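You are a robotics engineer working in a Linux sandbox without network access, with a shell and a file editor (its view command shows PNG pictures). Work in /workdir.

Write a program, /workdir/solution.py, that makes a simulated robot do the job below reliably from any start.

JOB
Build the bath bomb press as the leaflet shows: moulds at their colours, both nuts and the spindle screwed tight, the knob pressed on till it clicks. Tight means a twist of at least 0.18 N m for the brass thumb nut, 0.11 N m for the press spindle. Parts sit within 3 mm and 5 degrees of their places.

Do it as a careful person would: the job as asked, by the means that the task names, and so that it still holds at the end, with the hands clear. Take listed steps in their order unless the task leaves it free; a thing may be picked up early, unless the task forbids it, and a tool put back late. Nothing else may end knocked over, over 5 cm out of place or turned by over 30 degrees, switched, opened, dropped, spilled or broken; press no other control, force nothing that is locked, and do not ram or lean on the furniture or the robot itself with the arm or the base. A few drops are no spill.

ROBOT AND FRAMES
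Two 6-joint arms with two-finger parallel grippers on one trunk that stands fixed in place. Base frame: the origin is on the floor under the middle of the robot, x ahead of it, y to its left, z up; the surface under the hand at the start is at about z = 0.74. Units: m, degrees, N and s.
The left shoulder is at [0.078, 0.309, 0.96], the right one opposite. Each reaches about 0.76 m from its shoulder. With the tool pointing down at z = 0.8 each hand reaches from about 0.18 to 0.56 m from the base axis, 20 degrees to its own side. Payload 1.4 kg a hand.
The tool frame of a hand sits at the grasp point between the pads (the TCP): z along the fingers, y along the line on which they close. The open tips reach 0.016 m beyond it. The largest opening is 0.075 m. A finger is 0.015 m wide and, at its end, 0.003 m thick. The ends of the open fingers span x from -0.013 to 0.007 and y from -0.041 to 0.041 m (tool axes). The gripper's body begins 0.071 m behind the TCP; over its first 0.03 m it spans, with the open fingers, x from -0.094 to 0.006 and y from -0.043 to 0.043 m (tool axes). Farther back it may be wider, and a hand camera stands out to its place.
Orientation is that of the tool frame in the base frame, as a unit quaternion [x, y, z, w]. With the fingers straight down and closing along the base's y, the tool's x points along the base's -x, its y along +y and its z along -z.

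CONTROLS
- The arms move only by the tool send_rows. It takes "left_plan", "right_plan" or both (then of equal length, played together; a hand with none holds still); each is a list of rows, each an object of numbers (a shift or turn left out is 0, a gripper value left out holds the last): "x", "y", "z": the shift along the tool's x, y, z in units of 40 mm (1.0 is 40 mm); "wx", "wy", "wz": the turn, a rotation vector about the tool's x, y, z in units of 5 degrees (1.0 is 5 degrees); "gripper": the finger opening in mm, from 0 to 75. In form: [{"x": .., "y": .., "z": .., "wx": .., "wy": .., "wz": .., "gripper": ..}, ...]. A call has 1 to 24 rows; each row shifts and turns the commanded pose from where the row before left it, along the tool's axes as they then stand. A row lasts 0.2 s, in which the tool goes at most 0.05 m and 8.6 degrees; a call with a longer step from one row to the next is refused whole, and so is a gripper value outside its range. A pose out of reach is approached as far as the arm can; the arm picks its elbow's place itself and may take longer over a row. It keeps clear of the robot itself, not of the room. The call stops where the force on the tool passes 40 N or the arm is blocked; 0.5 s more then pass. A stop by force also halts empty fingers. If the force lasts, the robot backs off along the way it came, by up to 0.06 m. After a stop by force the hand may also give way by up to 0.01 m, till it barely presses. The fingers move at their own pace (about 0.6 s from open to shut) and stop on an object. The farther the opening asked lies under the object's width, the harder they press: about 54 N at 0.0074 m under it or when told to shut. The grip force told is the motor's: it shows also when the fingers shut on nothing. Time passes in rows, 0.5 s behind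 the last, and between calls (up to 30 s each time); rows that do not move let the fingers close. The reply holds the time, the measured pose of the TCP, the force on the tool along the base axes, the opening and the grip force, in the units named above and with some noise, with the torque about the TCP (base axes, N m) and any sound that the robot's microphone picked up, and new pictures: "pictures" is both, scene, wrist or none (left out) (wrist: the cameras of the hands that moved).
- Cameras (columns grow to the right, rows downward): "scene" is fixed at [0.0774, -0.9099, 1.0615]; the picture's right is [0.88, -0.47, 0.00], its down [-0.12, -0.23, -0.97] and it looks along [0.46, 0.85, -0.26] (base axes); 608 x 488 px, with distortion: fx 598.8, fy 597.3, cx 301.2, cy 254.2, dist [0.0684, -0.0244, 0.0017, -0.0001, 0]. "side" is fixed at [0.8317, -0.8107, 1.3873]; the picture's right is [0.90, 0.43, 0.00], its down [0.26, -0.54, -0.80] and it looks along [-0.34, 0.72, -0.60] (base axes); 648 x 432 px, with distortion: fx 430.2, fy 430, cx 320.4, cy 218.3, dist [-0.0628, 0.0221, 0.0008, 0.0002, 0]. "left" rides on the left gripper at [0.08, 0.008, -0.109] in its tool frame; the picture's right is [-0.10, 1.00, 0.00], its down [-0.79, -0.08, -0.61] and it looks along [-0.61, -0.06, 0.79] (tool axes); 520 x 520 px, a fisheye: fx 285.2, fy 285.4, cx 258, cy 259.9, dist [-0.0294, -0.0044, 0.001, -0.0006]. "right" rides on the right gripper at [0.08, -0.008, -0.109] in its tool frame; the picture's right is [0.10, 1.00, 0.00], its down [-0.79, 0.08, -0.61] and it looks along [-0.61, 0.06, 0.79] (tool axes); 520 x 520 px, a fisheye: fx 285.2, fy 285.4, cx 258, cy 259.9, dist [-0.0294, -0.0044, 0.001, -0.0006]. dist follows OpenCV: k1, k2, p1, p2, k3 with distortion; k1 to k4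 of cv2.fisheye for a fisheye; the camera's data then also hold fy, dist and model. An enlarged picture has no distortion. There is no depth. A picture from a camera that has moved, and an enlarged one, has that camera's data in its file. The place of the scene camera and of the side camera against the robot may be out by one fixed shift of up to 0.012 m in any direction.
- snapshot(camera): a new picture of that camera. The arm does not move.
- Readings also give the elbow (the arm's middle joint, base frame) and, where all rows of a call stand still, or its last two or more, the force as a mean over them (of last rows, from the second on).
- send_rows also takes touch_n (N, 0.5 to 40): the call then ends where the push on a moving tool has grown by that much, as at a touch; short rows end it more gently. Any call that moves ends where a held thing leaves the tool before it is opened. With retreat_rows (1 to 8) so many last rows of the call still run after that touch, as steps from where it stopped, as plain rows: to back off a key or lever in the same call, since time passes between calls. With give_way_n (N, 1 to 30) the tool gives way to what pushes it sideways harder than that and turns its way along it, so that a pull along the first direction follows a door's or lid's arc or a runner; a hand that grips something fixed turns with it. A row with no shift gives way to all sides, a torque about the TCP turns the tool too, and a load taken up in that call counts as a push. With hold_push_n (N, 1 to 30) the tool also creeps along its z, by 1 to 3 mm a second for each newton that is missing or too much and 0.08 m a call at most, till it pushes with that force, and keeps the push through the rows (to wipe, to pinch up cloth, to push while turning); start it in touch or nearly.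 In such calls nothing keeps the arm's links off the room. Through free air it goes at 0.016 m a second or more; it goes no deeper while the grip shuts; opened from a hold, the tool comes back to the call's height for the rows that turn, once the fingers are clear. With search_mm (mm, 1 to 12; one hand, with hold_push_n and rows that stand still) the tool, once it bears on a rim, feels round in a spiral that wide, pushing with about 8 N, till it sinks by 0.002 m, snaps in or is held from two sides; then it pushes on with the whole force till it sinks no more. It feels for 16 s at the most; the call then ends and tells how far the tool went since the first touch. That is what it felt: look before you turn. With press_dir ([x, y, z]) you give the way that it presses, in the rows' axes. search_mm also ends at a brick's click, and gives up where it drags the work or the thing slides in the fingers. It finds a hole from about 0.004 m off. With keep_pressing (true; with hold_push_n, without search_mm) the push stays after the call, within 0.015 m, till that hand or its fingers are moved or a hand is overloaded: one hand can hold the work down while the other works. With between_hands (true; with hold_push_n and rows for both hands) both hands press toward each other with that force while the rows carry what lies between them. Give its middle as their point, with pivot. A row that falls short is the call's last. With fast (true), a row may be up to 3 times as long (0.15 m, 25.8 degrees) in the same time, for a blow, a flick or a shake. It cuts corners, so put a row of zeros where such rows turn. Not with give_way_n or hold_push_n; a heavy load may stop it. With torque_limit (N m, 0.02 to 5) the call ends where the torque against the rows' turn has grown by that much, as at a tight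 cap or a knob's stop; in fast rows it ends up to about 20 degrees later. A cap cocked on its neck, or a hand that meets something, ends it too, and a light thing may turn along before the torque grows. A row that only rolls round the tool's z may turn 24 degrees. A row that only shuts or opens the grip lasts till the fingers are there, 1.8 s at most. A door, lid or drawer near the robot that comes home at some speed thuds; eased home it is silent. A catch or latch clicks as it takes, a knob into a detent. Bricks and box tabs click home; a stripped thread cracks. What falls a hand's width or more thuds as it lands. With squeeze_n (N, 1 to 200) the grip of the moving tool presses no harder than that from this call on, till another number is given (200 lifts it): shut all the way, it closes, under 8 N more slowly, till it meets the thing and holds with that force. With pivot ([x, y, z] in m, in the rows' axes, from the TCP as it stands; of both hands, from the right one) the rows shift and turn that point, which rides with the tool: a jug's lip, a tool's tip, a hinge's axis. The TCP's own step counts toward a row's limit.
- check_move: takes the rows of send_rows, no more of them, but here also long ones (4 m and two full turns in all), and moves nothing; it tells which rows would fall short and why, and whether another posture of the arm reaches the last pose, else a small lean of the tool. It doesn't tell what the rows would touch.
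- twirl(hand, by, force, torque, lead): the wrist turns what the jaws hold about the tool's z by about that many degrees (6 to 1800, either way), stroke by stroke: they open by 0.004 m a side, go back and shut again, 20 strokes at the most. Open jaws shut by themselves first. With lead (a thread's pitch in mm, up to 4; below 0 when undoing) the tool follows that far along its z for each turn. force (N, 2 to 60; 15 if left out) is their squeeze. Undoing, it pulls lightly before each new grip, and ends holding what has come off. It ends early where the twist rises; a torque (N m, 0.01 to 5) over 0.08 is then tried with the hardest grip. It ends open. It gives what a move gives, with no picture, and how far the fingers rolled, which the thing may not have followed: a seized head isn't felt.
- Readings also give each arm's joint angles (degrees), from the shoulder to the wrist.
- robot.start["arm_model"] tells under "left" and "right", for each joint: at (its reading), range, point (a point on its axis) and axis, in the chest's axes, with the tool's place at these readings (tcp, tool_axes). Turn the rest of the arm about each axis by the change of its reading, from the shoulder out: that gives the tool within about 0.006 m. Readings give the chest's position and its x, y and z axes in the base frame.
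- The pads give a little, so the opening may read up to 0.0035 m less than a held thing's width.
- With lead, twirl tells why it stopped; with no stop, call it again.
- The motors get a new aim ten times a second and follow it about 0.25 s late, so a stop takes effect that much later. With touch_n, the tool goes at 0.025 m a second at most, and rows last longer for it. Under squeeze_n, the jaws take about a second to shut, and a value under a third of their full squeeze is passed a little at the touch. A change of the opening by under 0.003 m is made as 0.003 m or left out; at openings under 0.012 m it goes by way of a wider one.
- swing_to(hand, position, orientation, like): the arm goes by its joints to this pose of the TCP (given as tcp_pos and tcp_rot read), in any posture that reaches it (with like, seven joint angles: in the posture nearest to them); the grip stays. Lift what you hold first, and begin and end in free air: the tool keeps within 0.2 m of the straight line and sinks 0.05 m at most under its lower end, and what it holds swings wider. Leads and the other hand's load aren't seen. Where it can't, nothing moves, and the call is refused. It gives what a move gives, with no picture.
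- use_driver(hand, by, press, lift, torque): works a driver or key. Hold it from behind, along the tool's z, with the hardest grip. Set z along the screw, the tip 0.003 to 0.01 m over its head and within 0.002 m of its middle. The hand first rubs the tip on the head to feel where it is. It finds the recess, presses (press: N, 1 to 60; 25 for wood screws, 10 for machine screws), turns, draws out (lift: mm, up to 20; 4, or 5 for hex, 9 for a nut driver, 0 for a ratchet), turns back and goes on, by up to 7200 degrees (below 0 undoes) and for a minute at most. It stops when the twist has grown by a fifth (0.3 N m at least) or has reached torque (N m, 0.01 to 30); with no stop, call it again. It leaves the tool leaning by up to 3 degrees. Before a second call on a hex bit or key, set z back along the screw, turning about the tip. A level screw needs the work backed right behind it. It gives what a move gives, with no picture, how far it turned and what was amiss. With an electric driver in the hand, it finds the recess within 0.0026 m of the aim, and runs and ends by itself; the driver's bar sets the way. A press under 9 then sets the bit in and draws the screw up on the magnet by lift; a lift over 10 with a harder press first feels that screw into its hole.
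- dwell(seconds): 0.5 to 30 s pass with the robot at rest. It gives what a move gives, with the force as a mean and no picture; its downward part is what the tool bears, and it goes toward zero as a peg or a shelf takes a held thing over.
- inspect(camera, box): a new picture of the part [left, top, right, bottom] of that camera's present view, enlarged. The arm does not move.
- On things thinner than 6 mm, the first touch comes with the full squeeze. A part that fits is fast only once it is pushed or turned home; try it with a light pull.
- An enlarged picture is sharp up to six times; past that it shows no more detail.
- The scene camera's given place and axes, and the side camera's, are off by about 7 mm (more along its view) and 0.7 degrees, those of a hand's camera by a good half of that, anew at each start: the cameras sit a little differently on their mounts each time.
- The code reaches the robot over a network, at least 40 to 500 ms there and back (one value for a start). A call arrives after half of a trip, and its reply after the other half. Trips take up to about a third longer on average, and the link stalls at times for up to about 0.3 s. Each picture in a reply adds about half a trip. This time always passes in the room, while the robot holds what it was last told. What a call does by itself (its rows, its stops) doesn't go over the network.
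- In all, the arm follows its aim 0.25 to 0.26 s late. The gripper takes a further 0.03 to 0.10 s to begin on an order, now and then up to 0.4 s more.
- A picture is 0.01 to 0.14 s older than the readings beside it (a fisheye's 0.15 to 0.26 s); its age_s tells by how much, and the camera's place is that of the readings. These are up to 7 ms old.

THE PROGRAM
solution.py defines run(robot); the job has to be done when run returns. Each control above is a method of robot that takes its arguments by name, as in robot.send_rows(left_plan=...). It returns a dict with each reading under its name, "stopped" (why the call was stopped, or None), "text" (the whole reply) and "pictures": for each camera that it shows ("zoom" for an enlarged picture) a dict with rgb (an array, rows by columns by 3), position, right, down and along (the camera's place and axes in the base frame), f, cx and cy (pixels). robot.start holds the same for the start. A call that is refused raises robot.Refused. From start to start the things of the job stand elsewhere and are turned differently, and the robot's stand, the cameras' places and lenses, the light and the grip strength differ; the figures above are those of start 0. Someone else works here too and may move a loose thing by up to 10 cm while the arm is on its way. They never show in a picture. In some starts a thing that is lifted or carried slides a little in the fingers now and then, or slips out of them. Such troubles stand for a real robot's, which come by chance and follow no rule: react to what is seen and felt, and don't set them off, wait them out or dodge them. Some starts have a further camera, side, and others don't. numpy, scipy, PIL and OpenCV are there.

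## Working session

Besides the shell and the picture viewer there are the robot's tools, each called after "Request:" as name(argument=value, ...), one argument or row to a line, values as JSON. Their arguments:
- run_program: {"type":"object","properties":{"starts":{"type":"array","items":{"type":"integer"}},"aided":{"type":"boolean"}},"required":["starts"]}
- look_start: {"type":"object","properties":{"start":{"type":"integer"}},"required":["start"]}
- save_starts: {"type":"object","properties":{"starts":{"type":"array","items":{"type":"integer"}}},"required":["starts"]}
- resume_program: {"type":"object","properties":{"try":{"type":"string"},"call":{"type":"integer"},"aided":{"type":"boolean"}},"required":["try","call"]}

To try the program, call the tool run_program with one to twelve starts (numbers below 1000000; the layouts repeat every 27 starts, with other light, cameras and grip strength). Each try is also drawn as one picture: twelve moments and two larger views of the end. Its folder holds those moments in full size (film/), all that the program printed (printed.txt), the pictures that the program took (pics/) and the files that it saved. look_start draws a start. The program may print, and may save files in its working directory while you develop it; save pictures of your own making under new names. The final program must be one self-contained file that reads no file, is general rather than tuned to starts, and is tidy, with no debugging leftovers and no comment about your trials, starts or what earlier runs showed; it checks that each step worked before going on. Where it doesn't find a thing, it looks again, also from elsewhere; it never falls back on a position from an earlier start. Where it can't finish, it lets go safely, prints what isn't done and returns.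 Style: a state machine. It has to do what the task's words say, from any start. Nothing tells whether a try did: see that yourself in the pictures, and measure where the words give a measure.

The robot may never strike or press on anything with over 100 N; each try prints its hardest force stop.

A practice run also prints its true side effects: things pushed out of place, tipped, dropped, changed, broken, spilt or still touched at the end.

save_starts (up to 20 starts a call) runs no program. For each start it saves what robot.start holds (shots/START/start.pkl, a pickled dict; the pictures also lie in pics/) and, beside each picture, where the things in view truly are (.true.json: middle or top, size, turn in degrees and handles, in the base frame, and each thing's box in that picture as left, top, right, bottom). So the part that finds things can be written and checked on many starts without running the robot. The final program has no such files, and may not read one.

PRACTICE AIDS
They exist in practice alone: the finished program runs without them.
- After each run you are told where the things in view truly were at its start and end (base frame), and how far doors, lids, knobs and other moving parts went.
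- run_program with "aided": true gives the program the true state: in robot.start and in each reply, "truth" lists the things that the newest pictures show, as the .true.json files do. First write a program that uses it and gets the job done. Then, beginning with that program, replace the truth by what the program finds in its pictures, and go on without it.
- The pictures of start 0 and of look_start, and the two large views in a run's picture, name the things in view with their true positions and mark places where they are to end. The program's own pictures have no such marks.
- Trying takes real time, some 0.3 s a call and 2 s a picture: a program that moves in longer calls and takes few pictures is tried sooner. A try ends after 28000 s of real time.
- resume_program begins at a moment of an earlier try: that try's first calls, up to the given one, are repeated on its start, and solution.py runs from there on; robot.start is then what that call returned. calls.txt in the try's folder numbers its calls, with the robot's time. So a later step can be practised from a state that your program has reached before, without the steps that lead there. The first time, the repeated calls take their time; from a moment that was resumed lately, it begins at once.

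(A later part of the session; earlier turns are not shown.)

```bash
cd /workdir; wc -l src/*; cat build.sh; cat src/p0_head.py; cat src/p3_arm.py
```

```text
    90 src/dev.py
    21 src/p0_head.py
    74 src/p1_geo.py
   207 src/p2_parts.py
   131 src/p2_shape.py
   105 src/p2_view.py
   150 src/p3_arm.py
   416 src/p4_world.py
   328 src/p5_plan.py
   152 src/p6_rig.py
   606 src/p7_job.py
    11 src/p8_run.py
  2291 total
#!/bin/bash
# usage: build.sh [STOP_AT] [RESUME]
cd /workdir; cat src/p0_head.py src/p1_geo.py src/p2_view.py src/p2_shape.py src/p2_parts.py src/p3_arm.py src/p4_world.py src/p[5-9]*.py src/dev.py > lib.py
echo "STOP_AT, RESUME = '$1', '$2'" >> lib.py
"""Builds the bath bomb press with two arms, guided by the hand cameras.

One Kalman filter holds the errors of both arms and the poses of all things; it is fed by
fitting the things' outlines to the pictures. A state machine takes the leaflet's steps in
order, checks each one and repeats what has failed. Lengths are metres, angles radians.
"""
import contextlib
import itertools
from dataclasses import dataclass, replace
from functools import cached_property, lru_cache
from operator import itemgetter

import cv2
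import numpy as np
from scipy.spatial import ConvexHull
from scipy.spatial.transform import Rotation

MM = 0.001
DEG = np.pi / 180
X, Y, Z = np.eye(3)
FIRST = itemgetter(0)


# ---------------------------------------------------------------- arms

JOINTS = [0, 1, 3, 4, 5, 6]
LINK_MASS = np.array([0, 1.4, 1.0, 0.45, 0.4, 0.7])
FLEX = np.array([0, 0.04, 0.2, 0.4, 1.5, 0]) * DEG
FRICTION = np.array([0.11, 0.25, 0.21, 0.18, 0.13, 0.13]) * DEG
TRUNK = np.array([0.172, 0, 0.88])  # its upper front edge


class Arm:
    """One arm: its joints as read and as commanded, and where its tool truly is.

    errors holds joint offsets, link flex per N m, drift with posture, and the stand's twist.
    """

    def __init__(self, start, side):
        model, chest = start['arm_model'][side], np.array(start['chest position'])
        self.side = side
        self.rest = np.radians(model['at'])[JOINTS]
        self.limits = np.radians(model['range'])[JOINTS]
        self.points = np.array(model['point'])[JOINTS] + chest
        self.axes = unit(np.array(model['axis'])[JOINTS])
        self.skews = np.array([skew(axis) for axis in self.axes])
        self.rest_tool = pose(Rotation.from_matrix(np.transpose(model['tool_axes'])).as_matrix(),
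                              np.array(model['tcp']) + chest)
        self.errors = np.concatenate([np.zeros(6), FLEX, np.zeros(12)])
        self.held = None
        self.read(start)
        self.seen_from = self.q
        self.relax()

    def relax(self):
        """Takes the command to lie where the arm is."""
        self.aim, self.goal, self.sense = self.q, self.q, np.zeros(6)

    def read(self, reply):
        self.reading = pose(Rotation.from_quat(reply[self.side + '_tcp_rot']).as_matrix(),
                            reply[self.side + '_tcp_pos'])
        self.q = self.joints_for(self.reading, np.radians(reply[self.side + '_joint angles'])[JOINTS],
                                 margin=-0.2)[0]
        self.opening = reply[self.side + '_grip_width']
        self.twist, self.push = reply[self.side + '_ft_torque'][2], reply[self.side + '_contact_force'][2]

    def empty(self):
        return self.opening < 4 * MM

    def chain(self, q):
        """The tool's pose and each joint's axis and place at these angles."""
        angle = (q - self.rest)[:, None, None]
        links = np.tile(np.eye(4), (6, 1, 1))
        links[:, :3, :3] += np.sin(angle) * self.skews + (1 - np.cos(angle)) * self.skews @ self.skews
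        links[:, :3, 3] = self.points - np.einsum('jab,jb->ja', links[:, :3, :3], self.points)
        for j in range(1, 6):
            links[j] = links[j - 1] @ links[j]
        axes = np.einsum('jab,jb->ja', links[:, :3, :3], self.axes)
        points = np.einsum('jab,jb->ja', links[:, :3, :3], self.points) + links[:, :3, 3]
        return links[5] @ self.rest_tool, axes, points

    def weight_torques(self, q):
        tool, axes, points = self.chain(q)
        middles = np.vstack([(points[:4] + points[1:5]) / 2, points[5], carry(tool, np.array([-0.04, 0, -0.1]))])
        load = self.held.shape.mass if self.held else 0.0
        mass = np.cumsum(LINK_MASS[::-1])[::-1] + load
        moment = np.cumsum((LINK_MASS[:, None] * middles)[::-1], 0)[::-1] + load * tool[:3, 3]
        lever = moment - mass[:, None] * points
        return 9.81 * (axes[:, 1] * lever[:, 0] - axes[:, 0] * lever[:, 1])

    def bend(self, q):
        return self.errors[:6] + self.errors[6:12] * self.weight_torques(q) + self.errors[12:18]

    def pose(self, q=None):
        q = self.q if q is None else q
        return from_twist(self.errors[18:]) @ self.chain(q + self.bend(q))[0]

    def jacobian(self, size):
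        _, axes, points = self.chain(self.q + self.bend(self.q))
        screws = adjoint(from_twist(self.errors[18:])) @ np.hstack([np.cross(points, axes), axes]).T
        result = np.zeros((6, size))
        result[:, self.block] = np.hstack([screws, screws * self.weight_torques(self.q), screws, np.eye(6)])
        return result

    def nudge(self, step):
        self.errors += step

    def joints_for(self, target, q, margin=3 * DEG):
        """Joint angles that put the unbent arm's tool at target, and how far they miss it."""
        for _ in range(30):
            tool, axes, points = self.chain(q)
            miss = np.concatenate([target[:3, 3] - tool[:3, 3], 0.2 * to_twist(target @ inverse(tool))[3:]])
            if norm(miss) < 2e-5:
                break
            slope = np.hstack([np.cross(axes, tool[:3, 3] - points), 0.2 * axes]).T
            step = slope.T @ np.linalg.solve(slope @ slope.T + (1e-6 + 0.02 * miss @ miss) * np.eye(6), miss)
            q = np.clip(q + step * min(1, 0.5 / abs(step).max()), self.limits[:, 0] + margin, self.limits[:, 1] - margin)
        return q, norm(miss)

    def solve(self, target, q=None):
        """Readings at which the tool is truly at target; None if that is out of easy reach."""
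        target = inverse(from_twist(self.errors[18:])) @ target
        wrist = carry(target @ inverse(self.rest_tool), self.points[5])
        if norm(wrist - self.points[1]) > 0.6:
            return None
        bent, miss = self.joints_for(target, self.rest if q is None else q, margin=-5 * DEG)
        q = bent - self.bend(bent - self.errors[:6])
        return q if miss < 0.1 * MM and self.ease(q) > 0 else None

    def roll(self, q):
        """The last joint's angle, counted the way that screws go in."""
        return q[5] * np.sign(self.axes[5] @ self.rest_tool[:3, 2])

    def ease(self, q):
        """How far the joints are from their limits, the elbow from being stretched and the hand from the trunk."""
        hand = carry(self.chain(q)[0], hand_shape(60 * MM).cloud)
        trunk = min((hand - TRUNK)[:, ::2].max(1).min(), hand[:, 0].min() - 0.03, norm((hand - self.points[0])[:, :2]).min() - 0.1)
        return min((q - self.limits[:, 0]).min() - 2 * DEG, (self.limits[:, 1] - q).min() - 2 * DEG,
                   q[2] - 30 * DEG, trunk / (2 * MM) * DEG)

    def strain(self):
        """How much farther the tool is from its command than friction and its load account for."""
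        load = self.held.shape.mass if self.held else 0.0
        return norm((self.chain(self.aim)[0] - self.reading)[:3, 3]) - (15 + 45 * load) * MM

    def rows(self, path):
        """Rows that take the joints through these angles, one row each.

        The command (aim) runs ahead of each joint (goal) by its friction, the way that it turns (sense).
        """
        rows, before = [], self.chain(self.aim)[0]
        for q in path:
            sense = np.clip(self.sense + (q - self.goal) / (0.04 * DEG), -1, 1)
            self.aim = self.aim + q - self.goal + FRICTION * (sense - self.sense)
            self.goal, self.sense, after = q, sense, self.chain(self.aim)[0]
            step = to_twist(inverse(before) @ after) / spread(40, 5)
            rows.append(dict(zip(('x', 'y', 'z', 'wx', 'wy', 'wz'), step.tolist())))
            before = after
        return rows

    def lengths(self, path):
        """How far the tool goes on each leg of a path, turns counted in."""
        tools = [self.chain(q)[0] for q in path]
        steps = np.array([to_twist(inverse(a) @ b) for a, b in itertools.pairwise(tools)])
        return np.maximum(norm(steps[:, :3]), 0.33 * norm(steps[:, 3:]))

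    def spaced(self, corners, shares):
        """The joints at these shares of a path's length, and that length."""
        path = np.vstack([np.linspace(a, b, 2 + int(abs(b - a).max() / (8 * DEG))) for a, b in itertools.pairwise(corners)])
        marks = np.append(0, np.cumsum(self.lengths(path) + 1e-7))
        return np.column_stack([np.interp(shares * marks[-1], marks, joint) for joint in path.T]), marks[-1]
```

```bash
cd /workdir; cat src/p6_rig.py
```

```text
# ---------------------------------------------------------------- moving and looking

# How far things may shift unseen: in the fingers, on the table, and as they are let go.
SLIP = spread((2, 0.3, 3), (1, 5, 1))
NUDGE = spread((4, 4, 0.3), (0.3, 0.3, 2))
SETTLE = spread((3, 3, 2), 3)


class Rig:
    """The robot, and what it has learnt of itself and of the things."""

    def __init__(self, robot):
        self.robot, self.world = robot, World(robot.start)
        self.left, self.right = self.arms = self.world.arms
        self.watched, self.heard = {}, ''

    def other(self, arm):
        return self.right if arm is self.left else self.left

    def nearest(self, point):
        return min(self.arms, key=lambda arm: norm(point - arm.points[0]))

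    def call(self, control, **arguments):
        try:
            reply = getattr(self.robot, control)(**arguments)
        except self.robot.Refused as refusal:
            raise Trouble(str(refusal)) from refusal
        self.heard += str(reply.get('heard') or '')
        for arm in self.arms:
            if arm.side + '_tcp_pos' in reply:
                arm.read(reply)
        return reply

    def send(self, plans, **options):
        """Sends rows for one or both arms; gives why they were stopped, if they were."""
        for first in range(0, max(map(len, plans.values())), 24):
            rows = {arm.side + '_plan': plan[first:first + 24] for arm, plan in plans.items()}
            reply = self.call('send_rows', **rows, **options)
            stopped = reply['stopped'] or next((key for key in reply if 'out of reach' in key), None)
            if stopped:
                note('  stopped:', stopped)  # dev
                for arm in plans:
                    arm.relax()
                return stopped
        return None

    def glide(self, ways, pace, opening=None, free=True, **options):
        """Takes arms through joint angles, starting and ending gently, at up to pace metres a row.

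        Where an arm ends in free air, its next move is reckoned from where it has got to.
        Gives whether a torque limit ended the move.
        """
        length = max(arm.spaced([arm.goal, *way], np.zeros(1))[1] for arm, way in ways.items())
        ramp = min(1 + pace / (12 * MM), 2 if options.get('fast') else 5)
        for count in itertools.count(1):
            speeds = np.minimum(np.minimum(np.arange(count) + 1, count - np.arange(count)) / ramp, 1)
            if speeds.sum() * pace >= length:
                break
        shares, first = speeds.cumsum() / speeds.sum(), [] if opening is None else [{'gripper': opening / MM}]
        plans = {arm: first + arm.rows(arm.spaced([arm.goal, *way], shares)[0]) + [{}] for arm, way in ways.items()}
        stopped = self.send(plans, **options)
        if any(arm.held and arm.empty() for arm in ways):
            raise Trouble('a part has slipped out of the fingers')
        if stopped and not ('torque_limit' in options and 'torque' in stopped):
            raise Trouble(stopped)
        for arm in ways if free else ():
            if arm.strain() > 0:
                self.go_slack(arm)
                arm.relax()
                raise Trouble(f'the {arm.side} hand is held up')
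            arm.goal = arm.q
        return bool(stopped)

    def ease_off(self, arm):
        """Takes the command back to where the arm is, so that it no longer pushes."""
        self.glide({arm: [arm.q]}, 8 * MM, free=False)

    def go_slack(self, arm):
        """Also takes back what the command had in hand to bear a load."""
        arm.goal = arm.aim
        self.ease_off(arm)

    def joints(self, arm, tool, near):
        q = arm.solve(tool, near)
        q = arm.solve(tool) if q is None else q
        if q is None:
            raise Trouble('a pose is out of reach')
        return q

    def travel(self, arm, tool, opening=None):
        """Takes a hand to a pose, over whatever is in the way."""
        way = route(Room(self.world, arm), arm, self.joints(arm, tool, arm.q), max(arm.opening, opening or 0))
        self.glide({arm: way}, 42 * MM, opening)

    def line(self, arm, tool):
        """The joints that take the tool straight to a pose."""
        start, way = arm.pose(arm.goal), [arm.goal]
        move = to_twist(inverse(start) @ tool)
        for share in np.linspace(0, 1, 2 + int(norm(move[:3]) / (10 * MM)))[1:]:
            way.append(self.joints(arm, start @ from_twist(share * move), way[-1]))
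        return way[1:]

    def slide(self, arm, tool, pace=10 * MM, free=True):
        self.glide({arm: self.line(arm, tool)}, pace, free=free)

    def rise(self, arm, height):
        way = [arm.q]
        for step in np.linspace(0, height, 2 + int(height / (10 * MM)))[1:]:
            way.append(raised(arm, way[-1], arm.pose()[2, 3] + step))
        self.glide({arm: way}, 12 * MM)

    def grip(self, arms, opening):
        self.send({arm: [{'gripper': opening / MM}] for arm in arms}, squeeze_n=200)

    def look(self, arm):
        view = View(self.call('snapshot', camera=arm.side)['pictures'][arm.side])
        self.world.absorb(view, arm, self.watched | {each.held: SLIP for each in self.arms if each.held})
        shown(self, view)  # dev
        return view

    def take(self, arm, part, width):
        """Shuts the fingers on a part, which they centre and square up."""
        self.grip([arm], 0)
        note('  took', part.name, round(arm.opening / MM, 1))  # dev
        if abs(arm.opening - width) > 6.5 * MM or arm.empty():
            raise Trouble(f'the fingers missed the {part.name}')
        arm.held = part
        self.world.hand_over(part, arm)
        flat = width < 20 * MM
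        axes = np.array([Z] if part.shape.round else [X, Y] if flat else [Y])
        points = part.shape.middle + 15 * MM * np.vstack([axes, -axes])
        self.world.loosen(part, spread((0.5, 3, 0.5), (30 if flat else 3, 1, 0 if part.shape.round else 3)))
        for _ in range(2):
            across = np.tile(part.local[1, :3], (len(points), 1))
            slope = np.hstack([across, np.cross(points, across)]) / (0.2 * MM)
            self.world.learn(part, arm, part.local, slope.T @ slope, -slope.T @ carry(part.local, points)[:, 1] / (0.2 * MM))

    def disown(self, arm, onto):
        """Takes the part in the fingers to be borne by something else from now on."""
        if arm.held:
            self.world.hand_over(arm.held, onto)
            self.world.loosen(arm.held, spread((1, 1, 2), (1.5, 1.5, 0.5)))
            arm.held = None

    def let_go(self, arm, onto):
        """Opens the fingers and draws them off the part."""
        self.disown(arm, onto)
        self.grip([arm], min(arm.opening + 12 * MM, 75 * MM))
        arm.goal = arm.q
        self.glide({arm: [drawn_in(arm, backed(arm.pose(), distance * MM), arm.q) for distance in (10, 20, 32)]}, 14 * MM)
```

```bash
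cd /workdir; cat src/p4_world.py
```

```text
# ---------------------------------------------------------------- what is known

ARM_DOUBT = np.concatenate([np.array([0.7, 0.7, 0.7, 3.5, 3.5, 3.5, 0, 0.03, 0.1, 0.3, 1.0, 0]) * DEG,
                            np.array([0.05, 0.05, 0.07, 0.12, 0.12, 0.12]) * DEG, spread(18, 1.2)])
DRIFT = slice(12, 18)
SIGHT = 0.38


class Body:
    """A thing or a camera: its pose on its parent, which is an arm, another body or the room."""

    def __init__(self, name, shape, parent, local):
        self.name, self.shape, self.parent, self.local = name, shape, parent, local
        self.fit, self.confirmed = None, False

    def seen(self):
        return self.fit is not None and self.fit.merit() > self.shape.sure

    def pose(self):
        return self.parent.pose() @ self.local if self.parent else self.local

    def jacobian(self, size):
        result = self.parent.jacobian(size) if self.parent else np.zeros((6, size))
        result[:, self.block] += adjoint(self.pose())
        return result

    def nudge(self, step):
        self.local = self.local @ from_twist(step)

    def deck(self, tiles):
        """The tiles that lie over this body, at the height of its deck."""
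        tiles = tiles * (1, 1, 0) + (self.pose()[2, 3] + self.shape.deck * MM) * Z
        return tiles[self.shape.gap(carry(inverse(self.pose()), tiles)) < 30 * MM]

    def scatter(self, doubt):
        return scatter(self.local, doubt, np.array([0, 0, 8 * MM]) if isinstance(self.parent, Arm) else None)


def scatter(place, doubt, pivot=None):
    """The covariance of a pose that is in doubt along its parent's axes and about a pivot."""
    root = adjoint(inverse(place) @ shift(place[:3, 3] if pivot is None else pivot)) * doubt
    return root @ root.T


@dataclass
class Fit:
    """A thing's pose before a camera, how firmly the picture fixes it, and the share of edges found."""
    placed: np.ndarray
    firmness: np.ndarray
    pull: np.ndarray
    share: float
    colour: float
    count: int
    surprise: float

    def merit(self, colourless=0.8):
        """How well the picture bears the pose out; a fit with no colour to it keeps that share."""
        return self.share * min(1, colourless + self.colour) - 0.005 * self.surprise


class World:
    """The filter over both arms, their cameras and all things."""

    def __init__(self, start):
        self.members, self.things, self.refuted, self.cov = [], [], [], np.zeros((0, 0))
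        self.arms = [Arm(start, side) for side in ('left', 'right')]
        for arm in self.arms:
            picture = start['pictures'][arm.side]
            axes = Rotation.from_matrix(np.transpose([picture[key] for key in ('right', 'down', 'along')])).as_matrix()
            self.enrol(arm, ARM_DOUBT)
            arm.camera = self.enrol(Body('camera', None, arm, inverse(arm.reading) @ pose(axes, picture['position'])),
                                    spread((3, 3, 5), 0.3))
            arm.hand = self.enrol(Body('hand', hand_shape(arm.opening), arm, pose()), np.zeros(6))

    def enrol(self, member, doubt):
        member.block = slice(len(self.cov), len(self.cov) + len(doubt))
        self.cov = np.pad(self.cov, (0, len(doubt)))
        self.members.append(member)
        self.doubt(member, doubt)
        return member

    def doubt(self, member, more):
        self.cov[member.block, member.block] += np.diag(np.square(more))

    def add(self, name, place, cov):
        body = self.enrol(Body(name, SHAPES[name], None, place), np.zeros(6))
        self.cov[body.block, body.block] = cov
        self.things.append(body)
        return body

    def forget(self, body):
        self.things.remove(body)
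        self.members.remove(body)
        kept = np.concatenate([np.arange(len(self.cov))[member.block] for member in self.members])
        self.cov, start = self.cov[np.ix_(kept, kept)], 0
        for member in self.members:
            member.block = slice(start, start + member.block.stop - member.block.start)
            start = member.block.stop

    def loosen(self, body, doubt):
        self.cov[body.block, body.block] += body.scatter(doubt)

    def reframe(self, body, symmetry):
        """Describes a body in another frame in which it looks the same."""
        slope, body.local = adjoint(inverse(symmetry)), body.local @ symmetry
        self.cov[body.block] = slope @ self.cov[body.block]
        self.cov[:, body.block] = self.cov[:, body.block] @ slope.T

    def hand_over(self, body, parent):
        """Gives a body another parent and keeps all that is known of its pose."""
        body.local, slope = self.relation(body, parent)
        body.parent = parent
        self.cov[body.block] = slope @ self.cov
        self.cov[:, body.block] = self.cov @ slope.T

    def relation(self, body, frame):
        """A body's pose in a frame, and how it changes with the filter's state."""
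        place, slope = body.pose(), body.jacobian(len(self.cov))
        if frame is None:
            return place, adjoint(inverse(place)) @ slope
        return inverse(frame.pose()) @ place, adjoint(inverse(place)) @ (slope - frame.jacobian(len(self.cov)))

    def learn(self, body, frame, measured, firmness, pull=np.zeros(6)):
        """The iterated Kalman update for a measured pose of body in frame."""
        total = np.zeros(len(self.cov))
        for _ in range(5):
            placed, slope = self.relation(body, frame)
            link = self.cov @ slope.T
            gain = link @ np.linalg.inv(np.eye(6) + firmness @ slope @ link)
            step = gain @ (firmness @ (slope @ total - to_twist(inverse(measured) @ placed)) + pull) - total
            total += step
            for member in self.members:
                member.nudge(step[member.block])
            if abs(step).max() < 2e-3:
                break
        self.cov -= gain @ firmness @ link.T
        self.cov = (self.cov + self.cov.T) / 2

    def drift(self, arm):
        """Lets the part of an arm's error that depends on its posture fade as the arm moves."""
        kept = np.exp(-norm(arm.q - arm.seen_from) / (30 * DEG) - 0.02)
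        block = np.arange(len(self.cov))[arm.block][DRIFT]
        arm.errors[DRIFT] *= kept
        arm.seen_from = arm.q
        self.cov[block] *= kept
        self.cov[:, block] *= kept
        self.cov[block, block] += (1 - kept ** 2) * ARM_DOUBT[DRIFT] ** 2

    def absorb(self, view, arm, watched):
        """Fits the fingers and every thing in view to a picture; each thing keeps its fit.

        watched tells by how much some things may have shifted since they were last seen.
        """
        self.drift(arm)
        for each in self.arms:
            each.hand.shape = hand_shape(each.opening, each is not arm)
        view.arm, view.q = arm, arm.q
        view.screens = [(inverse(arm.camera.pose()) @ each.hand.pose(), each.hand.shape) for each in self.arms]
        if not arm.held:
            self.match(view, arm.hand)
            view.screens[self.arms.index(arm)] = inverse(arm.camera.local), arm.hand.shape
        eye = arm.camera.pose()[:3, 3]
        for thing in sorted(self.things, key=lambda t: (norm(t.pose()[:3, 3] - eye) + 0.1) / len(t.shape.edges) ** 0.5):
            self.match(view, thing, watched.get(thing))

    def match(self, view, body, slack=None):
        camera, bare = view.arm.camera, body is view.arm.hand
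        placed, slope = self.relation(body, camera)
        body.fit = None
        if norm(placed[:3, 3]) > SIGHT + body.shape.radius:
            return
        cov = slope @ self.cov @ slope.T
        screens = [] if bare else view.screens + self.screens(camera.pose(), body)
        body.fit = fit_shape(view, body.shape, placed, cov, screens, bare)
        for times, surer in ((1, 0), (3, 0.12)) if slack is not None else ():
            more = body.scatter(times * slack) + body.shape.slide
            other = fit_shape(view, body.shape, placed, cov + more, screens)
            if other and other.merit() > max(body.shape.sure + surer, body.fit.merit() + 0.08 if body.fit else 0):
                note('  shifted', body.name, to_twist(inverse(placed) @ other.placed) / spread(1, 1), body.fit and round(body.fit.merit(), 2), round(other.merit(), 2))  # dev
                self.cov[body.block, body.block] += more
                body.fit = other
            if body.fit is None or body.seen():
                break
        if body.seen():
            self.learn(body, camera, body.fit.placed, body.fit.firmness, body.fit.pull)
            body.confirmed |= body.fit.merit() > body.shape.sure + 0.15 and norm(placed[:3, 3]) < 0.2

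    def screens(self, camera, but=None):
        return [(inverse(camera) @ thing.pose(), thing.shape) for thing in self.things if thing is not but]

    def locate(self, body, view):
        """Tries rough guesses round a strayed body's last place; takes it back among the things if one fits."""
        last, doubt, best = body.local, spread((20, 40, 0.1), (0.05, 0.05, 5)), (0.55, None)
        guesses = grid((0, -0.08, 0.08), (0, -0.11, 0.11), np.array([0, -15, 15, -30, 30]) * DEG)
        for x, y, yaw in sorted(guesses, key=lambda guess: norm(guess * (1, 1, 0.25))):
            for flip in (0, np.pi):
                body.local = shift((x, y, 0)) @ last @ yawed(yaw + flip)
                placed, slope = self.relation(body, view.arm.camera)
                fit = fit_shape(view, body.shape, placed, slope @ self.cov @ slope.T + body.scatter(doubt),
                                view.screens + self.screens(view.arm.camera.pose()))
                if fit and fit.count > 100 and fit.merit(0.2) > best[0]:
                    best = fit.merit(0.2), body.local
            if best[1] is not None:
                body.local = best[1]
                self.loosen(body, doubt)
                self.things.append(body)
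                return self.match(view, body)
        body.local = last

    def find(self, names, views, guesses=(), upset=False):
        """Searches the pictures for things, first at the guesses, and adds those found.

        With upset it also looks for things that are knocked over or lie on other things.
        """
        for view in views:
            view.eye = view.arm.pose(view.q) @ view.arm.camera.local
        wanted, claims = list(names), []

        def accept(merit, name, place, cov, guessed):
            if name in wanted and (guessed or not self.taken(SHAPES[name], place)):
                note('  found', name, round(merit, 2), place[:3, 3] / MM, place[:3, 2])  # dev
                self.add(name, place, cov)
                wanted.remove(name)

        for name in dict.fromkeys(names):
            for index, place in enumerate(itertools.chain(guesses, self.leads(name, names.count(name), views, upset))):
                guessed = index < len(guesses)
                if guessed or not self.taken(SHAPES[name], place):
                    merit, place, cov = self.claim(name, place, views, upset)
                    claims.append((merit, name, place, cov, guessed))
                    if merit > max(SHAPES[name].sure + 0.2, 0.78 * upset):
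                        accept(*claims.pop())
                if name not in wanted:
                    break
        for claim in sorted(claims, key=FIRST, reverse=True):
            shape = SHAPES[claim[1]]
            if claim[0] > max(shape.sure + (0.02 if shape.mass else -0.08), 0.6 * upset):
                accept(*claim)
        note('  unsure', *['%s %.2f %s' % (c[1], c[0], (c[2][:3, 3] / MM).round()) for c in sorted(claims, key=FIRST, reverse=True) if c[1] in wanted][:3])  # dev

    def leads(self, name, count, views, upset):
        """Places worth a closer fit."""
        shape, tiles = SHAPES[name], grid(np.arange(0.22, 0.77, 0.06), np.arange(-0.69, 0.52, 0.06), [TABLE])
        if upset:
            tiles = np.vstack([tiles, *(thing.deck(tiles) for thing in self.things if thing.shape.deck is not None)])
        rests, leads = resting_poses(name, upset), []
        for view in views:
            near = norm(tiles - view.eye[:3, 3]) < 0.49 if view.focus is None else norm((tiles - view.focus)[:, :2]) < 0.16
            leads += self.sweep(view, shape, rests, tiles[near], count + (12 if upset else 2))
        yield from distinct(leads, 20)

    def sweep(self, view, shape, rests, tiles, count):
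        """The likeliest places of a shape on some tiles by one picture, with their rates."""
        leads, screens, free = [], view.screens + self.screens(view.eye), self.unexplained(view)
        steps = grid(*[np.arange(-28, 29, 4) * MM] * 2, [0])
        tint, camera = view.chart(2)[8 + shape.colours[0]], inverse(view.eye)
        for tile, rest in itertools.product(tiles, rests):
            placed = camera @ shift(tile) @ rest
            moves = np.hstack([steps @ rest[:3, :3], 0 * steps])
            pixels = view.project(carry(placed, shape.spots[::5] + moves[::2, None, :3]))
            if (view.sample(tint, pixels)[..., 0] * view.inside(pixels)).mean(1).max() < 0.25:
                continue
            edges, spots, colours = visible(view, shape, placed, screens)
            if len(edges) >= 0.22 * len(shape.edges) and len(spots) >= 4:
                rates = view.rate(placed, moves, edges[::1 + len(edges) // 90], spots, colours, 2, free)
                leads += [(rates[i], shift(tile + steps[i]) @ rest) for i in peaks(steps, rates, 10 * MM, 2, 0.8)]
        vacant = (lead for lead in sorted(leads, key=lambda lead: -lead[0]) if not self.taken(shape, lead[1]))
        leads = list(itertools.islice(vacant, 12 * count))
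        return [(max(rate for rate, other in leads if other is place), place) for place in distinct(leads, count)]

    def unexplained(self, view):
        """A map of a picture that is blank along the edges of the known things."""
        free = np.ones(view.rgb.shape[:2], 'uint8')
        for thing in self.things:
            placed = inverse(view.eye) @ thing.pose()
            edges = visible(view, thing.shape, placed, view.screens + self.screens(view.eye, thing))[0][:, None]
            ends = view.project(carry(placed, edges[..., :3] + edges[..., 3:] * [[-5 * MM], [5 * MM]]))
            cv2.polylines(free, list(ends.round().astype('int32')), False, 0, 4)
        return free

    def claim(self, name, guess, views, upset):
        """The merit, pose and covariance of a thing near a guess; a part may also lean on something."""
        shape = SHAPES[name]
        merit, place, cov = self.evidence(shape, guess, spread(3, (0.5, 0.5, 5 * (upset or not shape.round))), views)
        if shape.mass and 0.3 < merit < 0.78:
            leaning = self.evidence(shape, guess, spread((4, 4, 5), 8 if shape.round else 4), views)
            if leaning[0] > merit + 0.04 and carry(leaning[1], shape.cloud)[:, 2].min() > TABLE - 5 * MM:
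                merit, place, cov = leaning
        strikes = sum(other == name and alike(place, old) for other, old in self.refuted)
        return merit - 0.08 * strikes, place, cov

    def evidence(self, shape, guess, doubt, views):
        """How well all pictures together bear out a shape near a guess, and its pose and covariance by them."""
        prior = np.linalg.inv(scatter(guess, doubt + 1e-4, carry(guess, shape.middle)) + shape.slide)
        place, cov, unsure = guess, np.linalg.inv(prior), spread(1.5, 0.5) ** 2
        for _ in range(2):
            fits = [(view, fit_shape(view, shape, inverse(view.eye) @ place, cov, view.screens + self.screens(view.eye)))
                    for view in views]
            fits = [(view, fit) for view, fit in fits if fit]
            weights = np.array([fit.count / norm(fit.placed[:3, 3]) ** 3 for _, fit in fits])
            merit = weights @ [fit.merit(0.3) for _, fit in fits] / (weights.sum() + 1e-9)
            if merit < 0.3:
                break
            firmness, pull = prior.copy(), prior @ to_twist(inverse(place) @ guess)
            for view, fit in fits:
                soften = np.linalg.inv(np.eye(6) + fit.firmness * unsure) * (fit.merit(0.3) > 0.8 * merit)
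                firmness += soften @ fit.firmness
                pull += soften @ (fit.firmness @ to_twist(inverse(place) @ view.eye @ fit.placed) + fit.pull)
            place, cov = place @ from_twist(np.linalg.solve(firmness, pull)), np.linalg.inv(firmness) + np.diag(unsure)
        return merit, place, cov

    def taken(self, shape, place):
        """Whether a part at this place would stand well inside another one."""
        core = carry(place, (shape.cloud + shape.middle) / 2)
        return shape.mass and any(other.shape.gap(carry(inverse(other.pose()), core)).min() < -2 * MM
                                  for other in self.things if other.shape.mass
                                  and norm(carry(other.pose(), other.shape.middle) - core[0]) < shape.radius + other.shape.radius)


def alike(place, other):
    return norm(place[:3, 3] - other[:3, 3]) < 8 * MM and place[:3, 2] @ other[:3, 2] > 0.95


def distinct(leads, count):
    """The places of the best leads that differ."""
    if not leads:
        return []
    rates = np.array([rate for rate, _ in leads])
    places = np.array([np.append(place[:3, 3], 15 * MM * place[:3, 2]) for _, place in leads])
    return [leads[i][1] for i in peaks(places, rates, 6 * MM, count, 0.4)]


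def visible(view, shape, placed, screens, bare=False):
    """The edge points, spots and spots' colours of a shape that the camera should see."""
    eye = inverse(placed)[:3, 3]
    edges = shape.outline(eye)
    points = np.vstack([edges[:, :3], shape.spots])
    ahead = carry(placed, points)
    shown = view.inside(view.project(ahead)) & (ahead[:, 2] > 0.02)
    if shown.any() and not bare:
        shown &= ~shape.hides(points, eye, -0.2 * MM)
        sight = carry(placed, shape.middle)
        for where, other in screens:
            middle = carry(where, other.middle)
            along = np.clip(middle @ sight / (sight @ sight), 0, 1)
            if norm(middle - along * sight) < other.radius + along * shape.radius + 5 * MM:
                local = inverse(where)
                shown[shown] = ~other.hides(carry(local, ahead[shown]), local[:3, 3], 0.8 * MM)
    return edges[shown[:len(edges)]], shape.spots[shown[len(edges):]], shape.colours[shown[len(edges):]]


def fit_shape(view, shape, placed, cov, screens, bare=False):
    """The best fit of a shape near a pose that is known to cov; None if too little of it shows."""
    cov = cov + np.diag(spread(0.1, 0.02) ** 2)
    seen = visible(view, shape, placed, screens, bare)
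    if len(seen[0]) < 20:
        return None
    fits = []
    for move in likely_moves(view, placed, cov, *seen):
        start = placed @ from_twist(move)
        if norm(move[:3]) > 3 * MM:
            seen = visible(view, shape, start, screens, bare)
        if len(seen[0]) >= 20:
            fits.append(refine(view, start, placed, cov, *seen))
    return max(fits, key=Fit.merit, default=None)


def likely_moves(view, placed, cov, edges, spots, colours):
    """A beam search, coarse to fine, along the ways in which the outline is most in doubt."""
    edges = edges[::1 + len(edges) // 130]
    root = np.linalg.cholesky(cov)
    _, pixels, ways = np.linalg.svd(view.trace(placed, edges)[2] @ root / np.sqrt(len(edges)), full_matrices=False)
    if pixels[0] < 0.8:
        return np.zeros((1, 6))
    step = 1.0
    while np.prod(2 * (3 * pixels // step) + 1) > 8000:
        step *= 2
    beam, reach = np.zeros((1, 6)), 3 * pixels // step
    while step >= 1:
        tries = (beam[:, None] + grid(*(np.arange(-n, n + 1) for n in reach)) * step / (pixels + 1e-9)).reshape(-1, 6)
        rates = view.rate(placed, tries @ ways @ root.T, edges, spots, colours, max(step / 2, 1)) * np.exp(-0.01 * norm(tries) ** 2)
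        beam = tries[peaks(tries * pixels, rates, max(1.5 * step, 2.5), 8 if step > 1 else 3, 0.85)]
        step /= 2
        reach = 1 * (2 * pixels > step)
    return beam @ ways @ root.T


def peaks(places, rates, apart, count, floor):
    """Indices of the highest rates that lie apart and reach a share of the best."""
    chosen, free = [], rates >= floor * rates.max()
    while free.any() and len(chosen) < count:
        chosen.append(np.where(free, rates, -1).argmax())
        free &= norm(places - places[chosen[-1]]) > apart
    return chosen


def refine(view, placed, expected, cov, edges, spots, colours):
    """Draws an outline onto the picture's edges."""
    prior = np.linalg.inv(cov)
    for reach in (3, 2, 1.5):
        pixels, normals, slope = view.trace(placed, edges)
        offsets, strength = view.nearest_edges(pixels, normals, reach)
        trust = np.minimum(strength / 0.5, 1) * (strength > 0.12) / (0.7 ** 2 + (0.4 * MM * norm(slope[:, :3])) ** 2)
        strayed, step = to_twist(inverse(expected) @ placed), np.zeros(6)
        for _ in range(4):
            weighted = slope.T * trust / (1 + ((offsets - slope @ step) / (0.35 * reach)) ** 2)
            step = np.linalg.solve(prior + weighted @ slope, weighted @ offsets - prior @ strayed)
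        placed, offsets = placed @ from_twist(step), offsets - slope @ step
    soften = np.linalg.inv(np.eye(6) + weighted @ slope * spread(0.12, 0.05) ** 2)
    shades = np.round(view.project(carry(placed, spots))).astype(int).clip(0, view.size - 1)
    return Fit(placed, soften @ weighted @ slope, soften @ weighted @ offsets,
               share=np.mean((strength > 0.15) * np.exp(-(offsets / 1.1) ** 4)),
               colour=view.chart(1)[8 + colours, shades[:, 1], shades[:, 0]].mean() if len(spots) else 1.0,
               count=len(edges), surprise=(strayed + step) @ prior @ (strayed + step))
```

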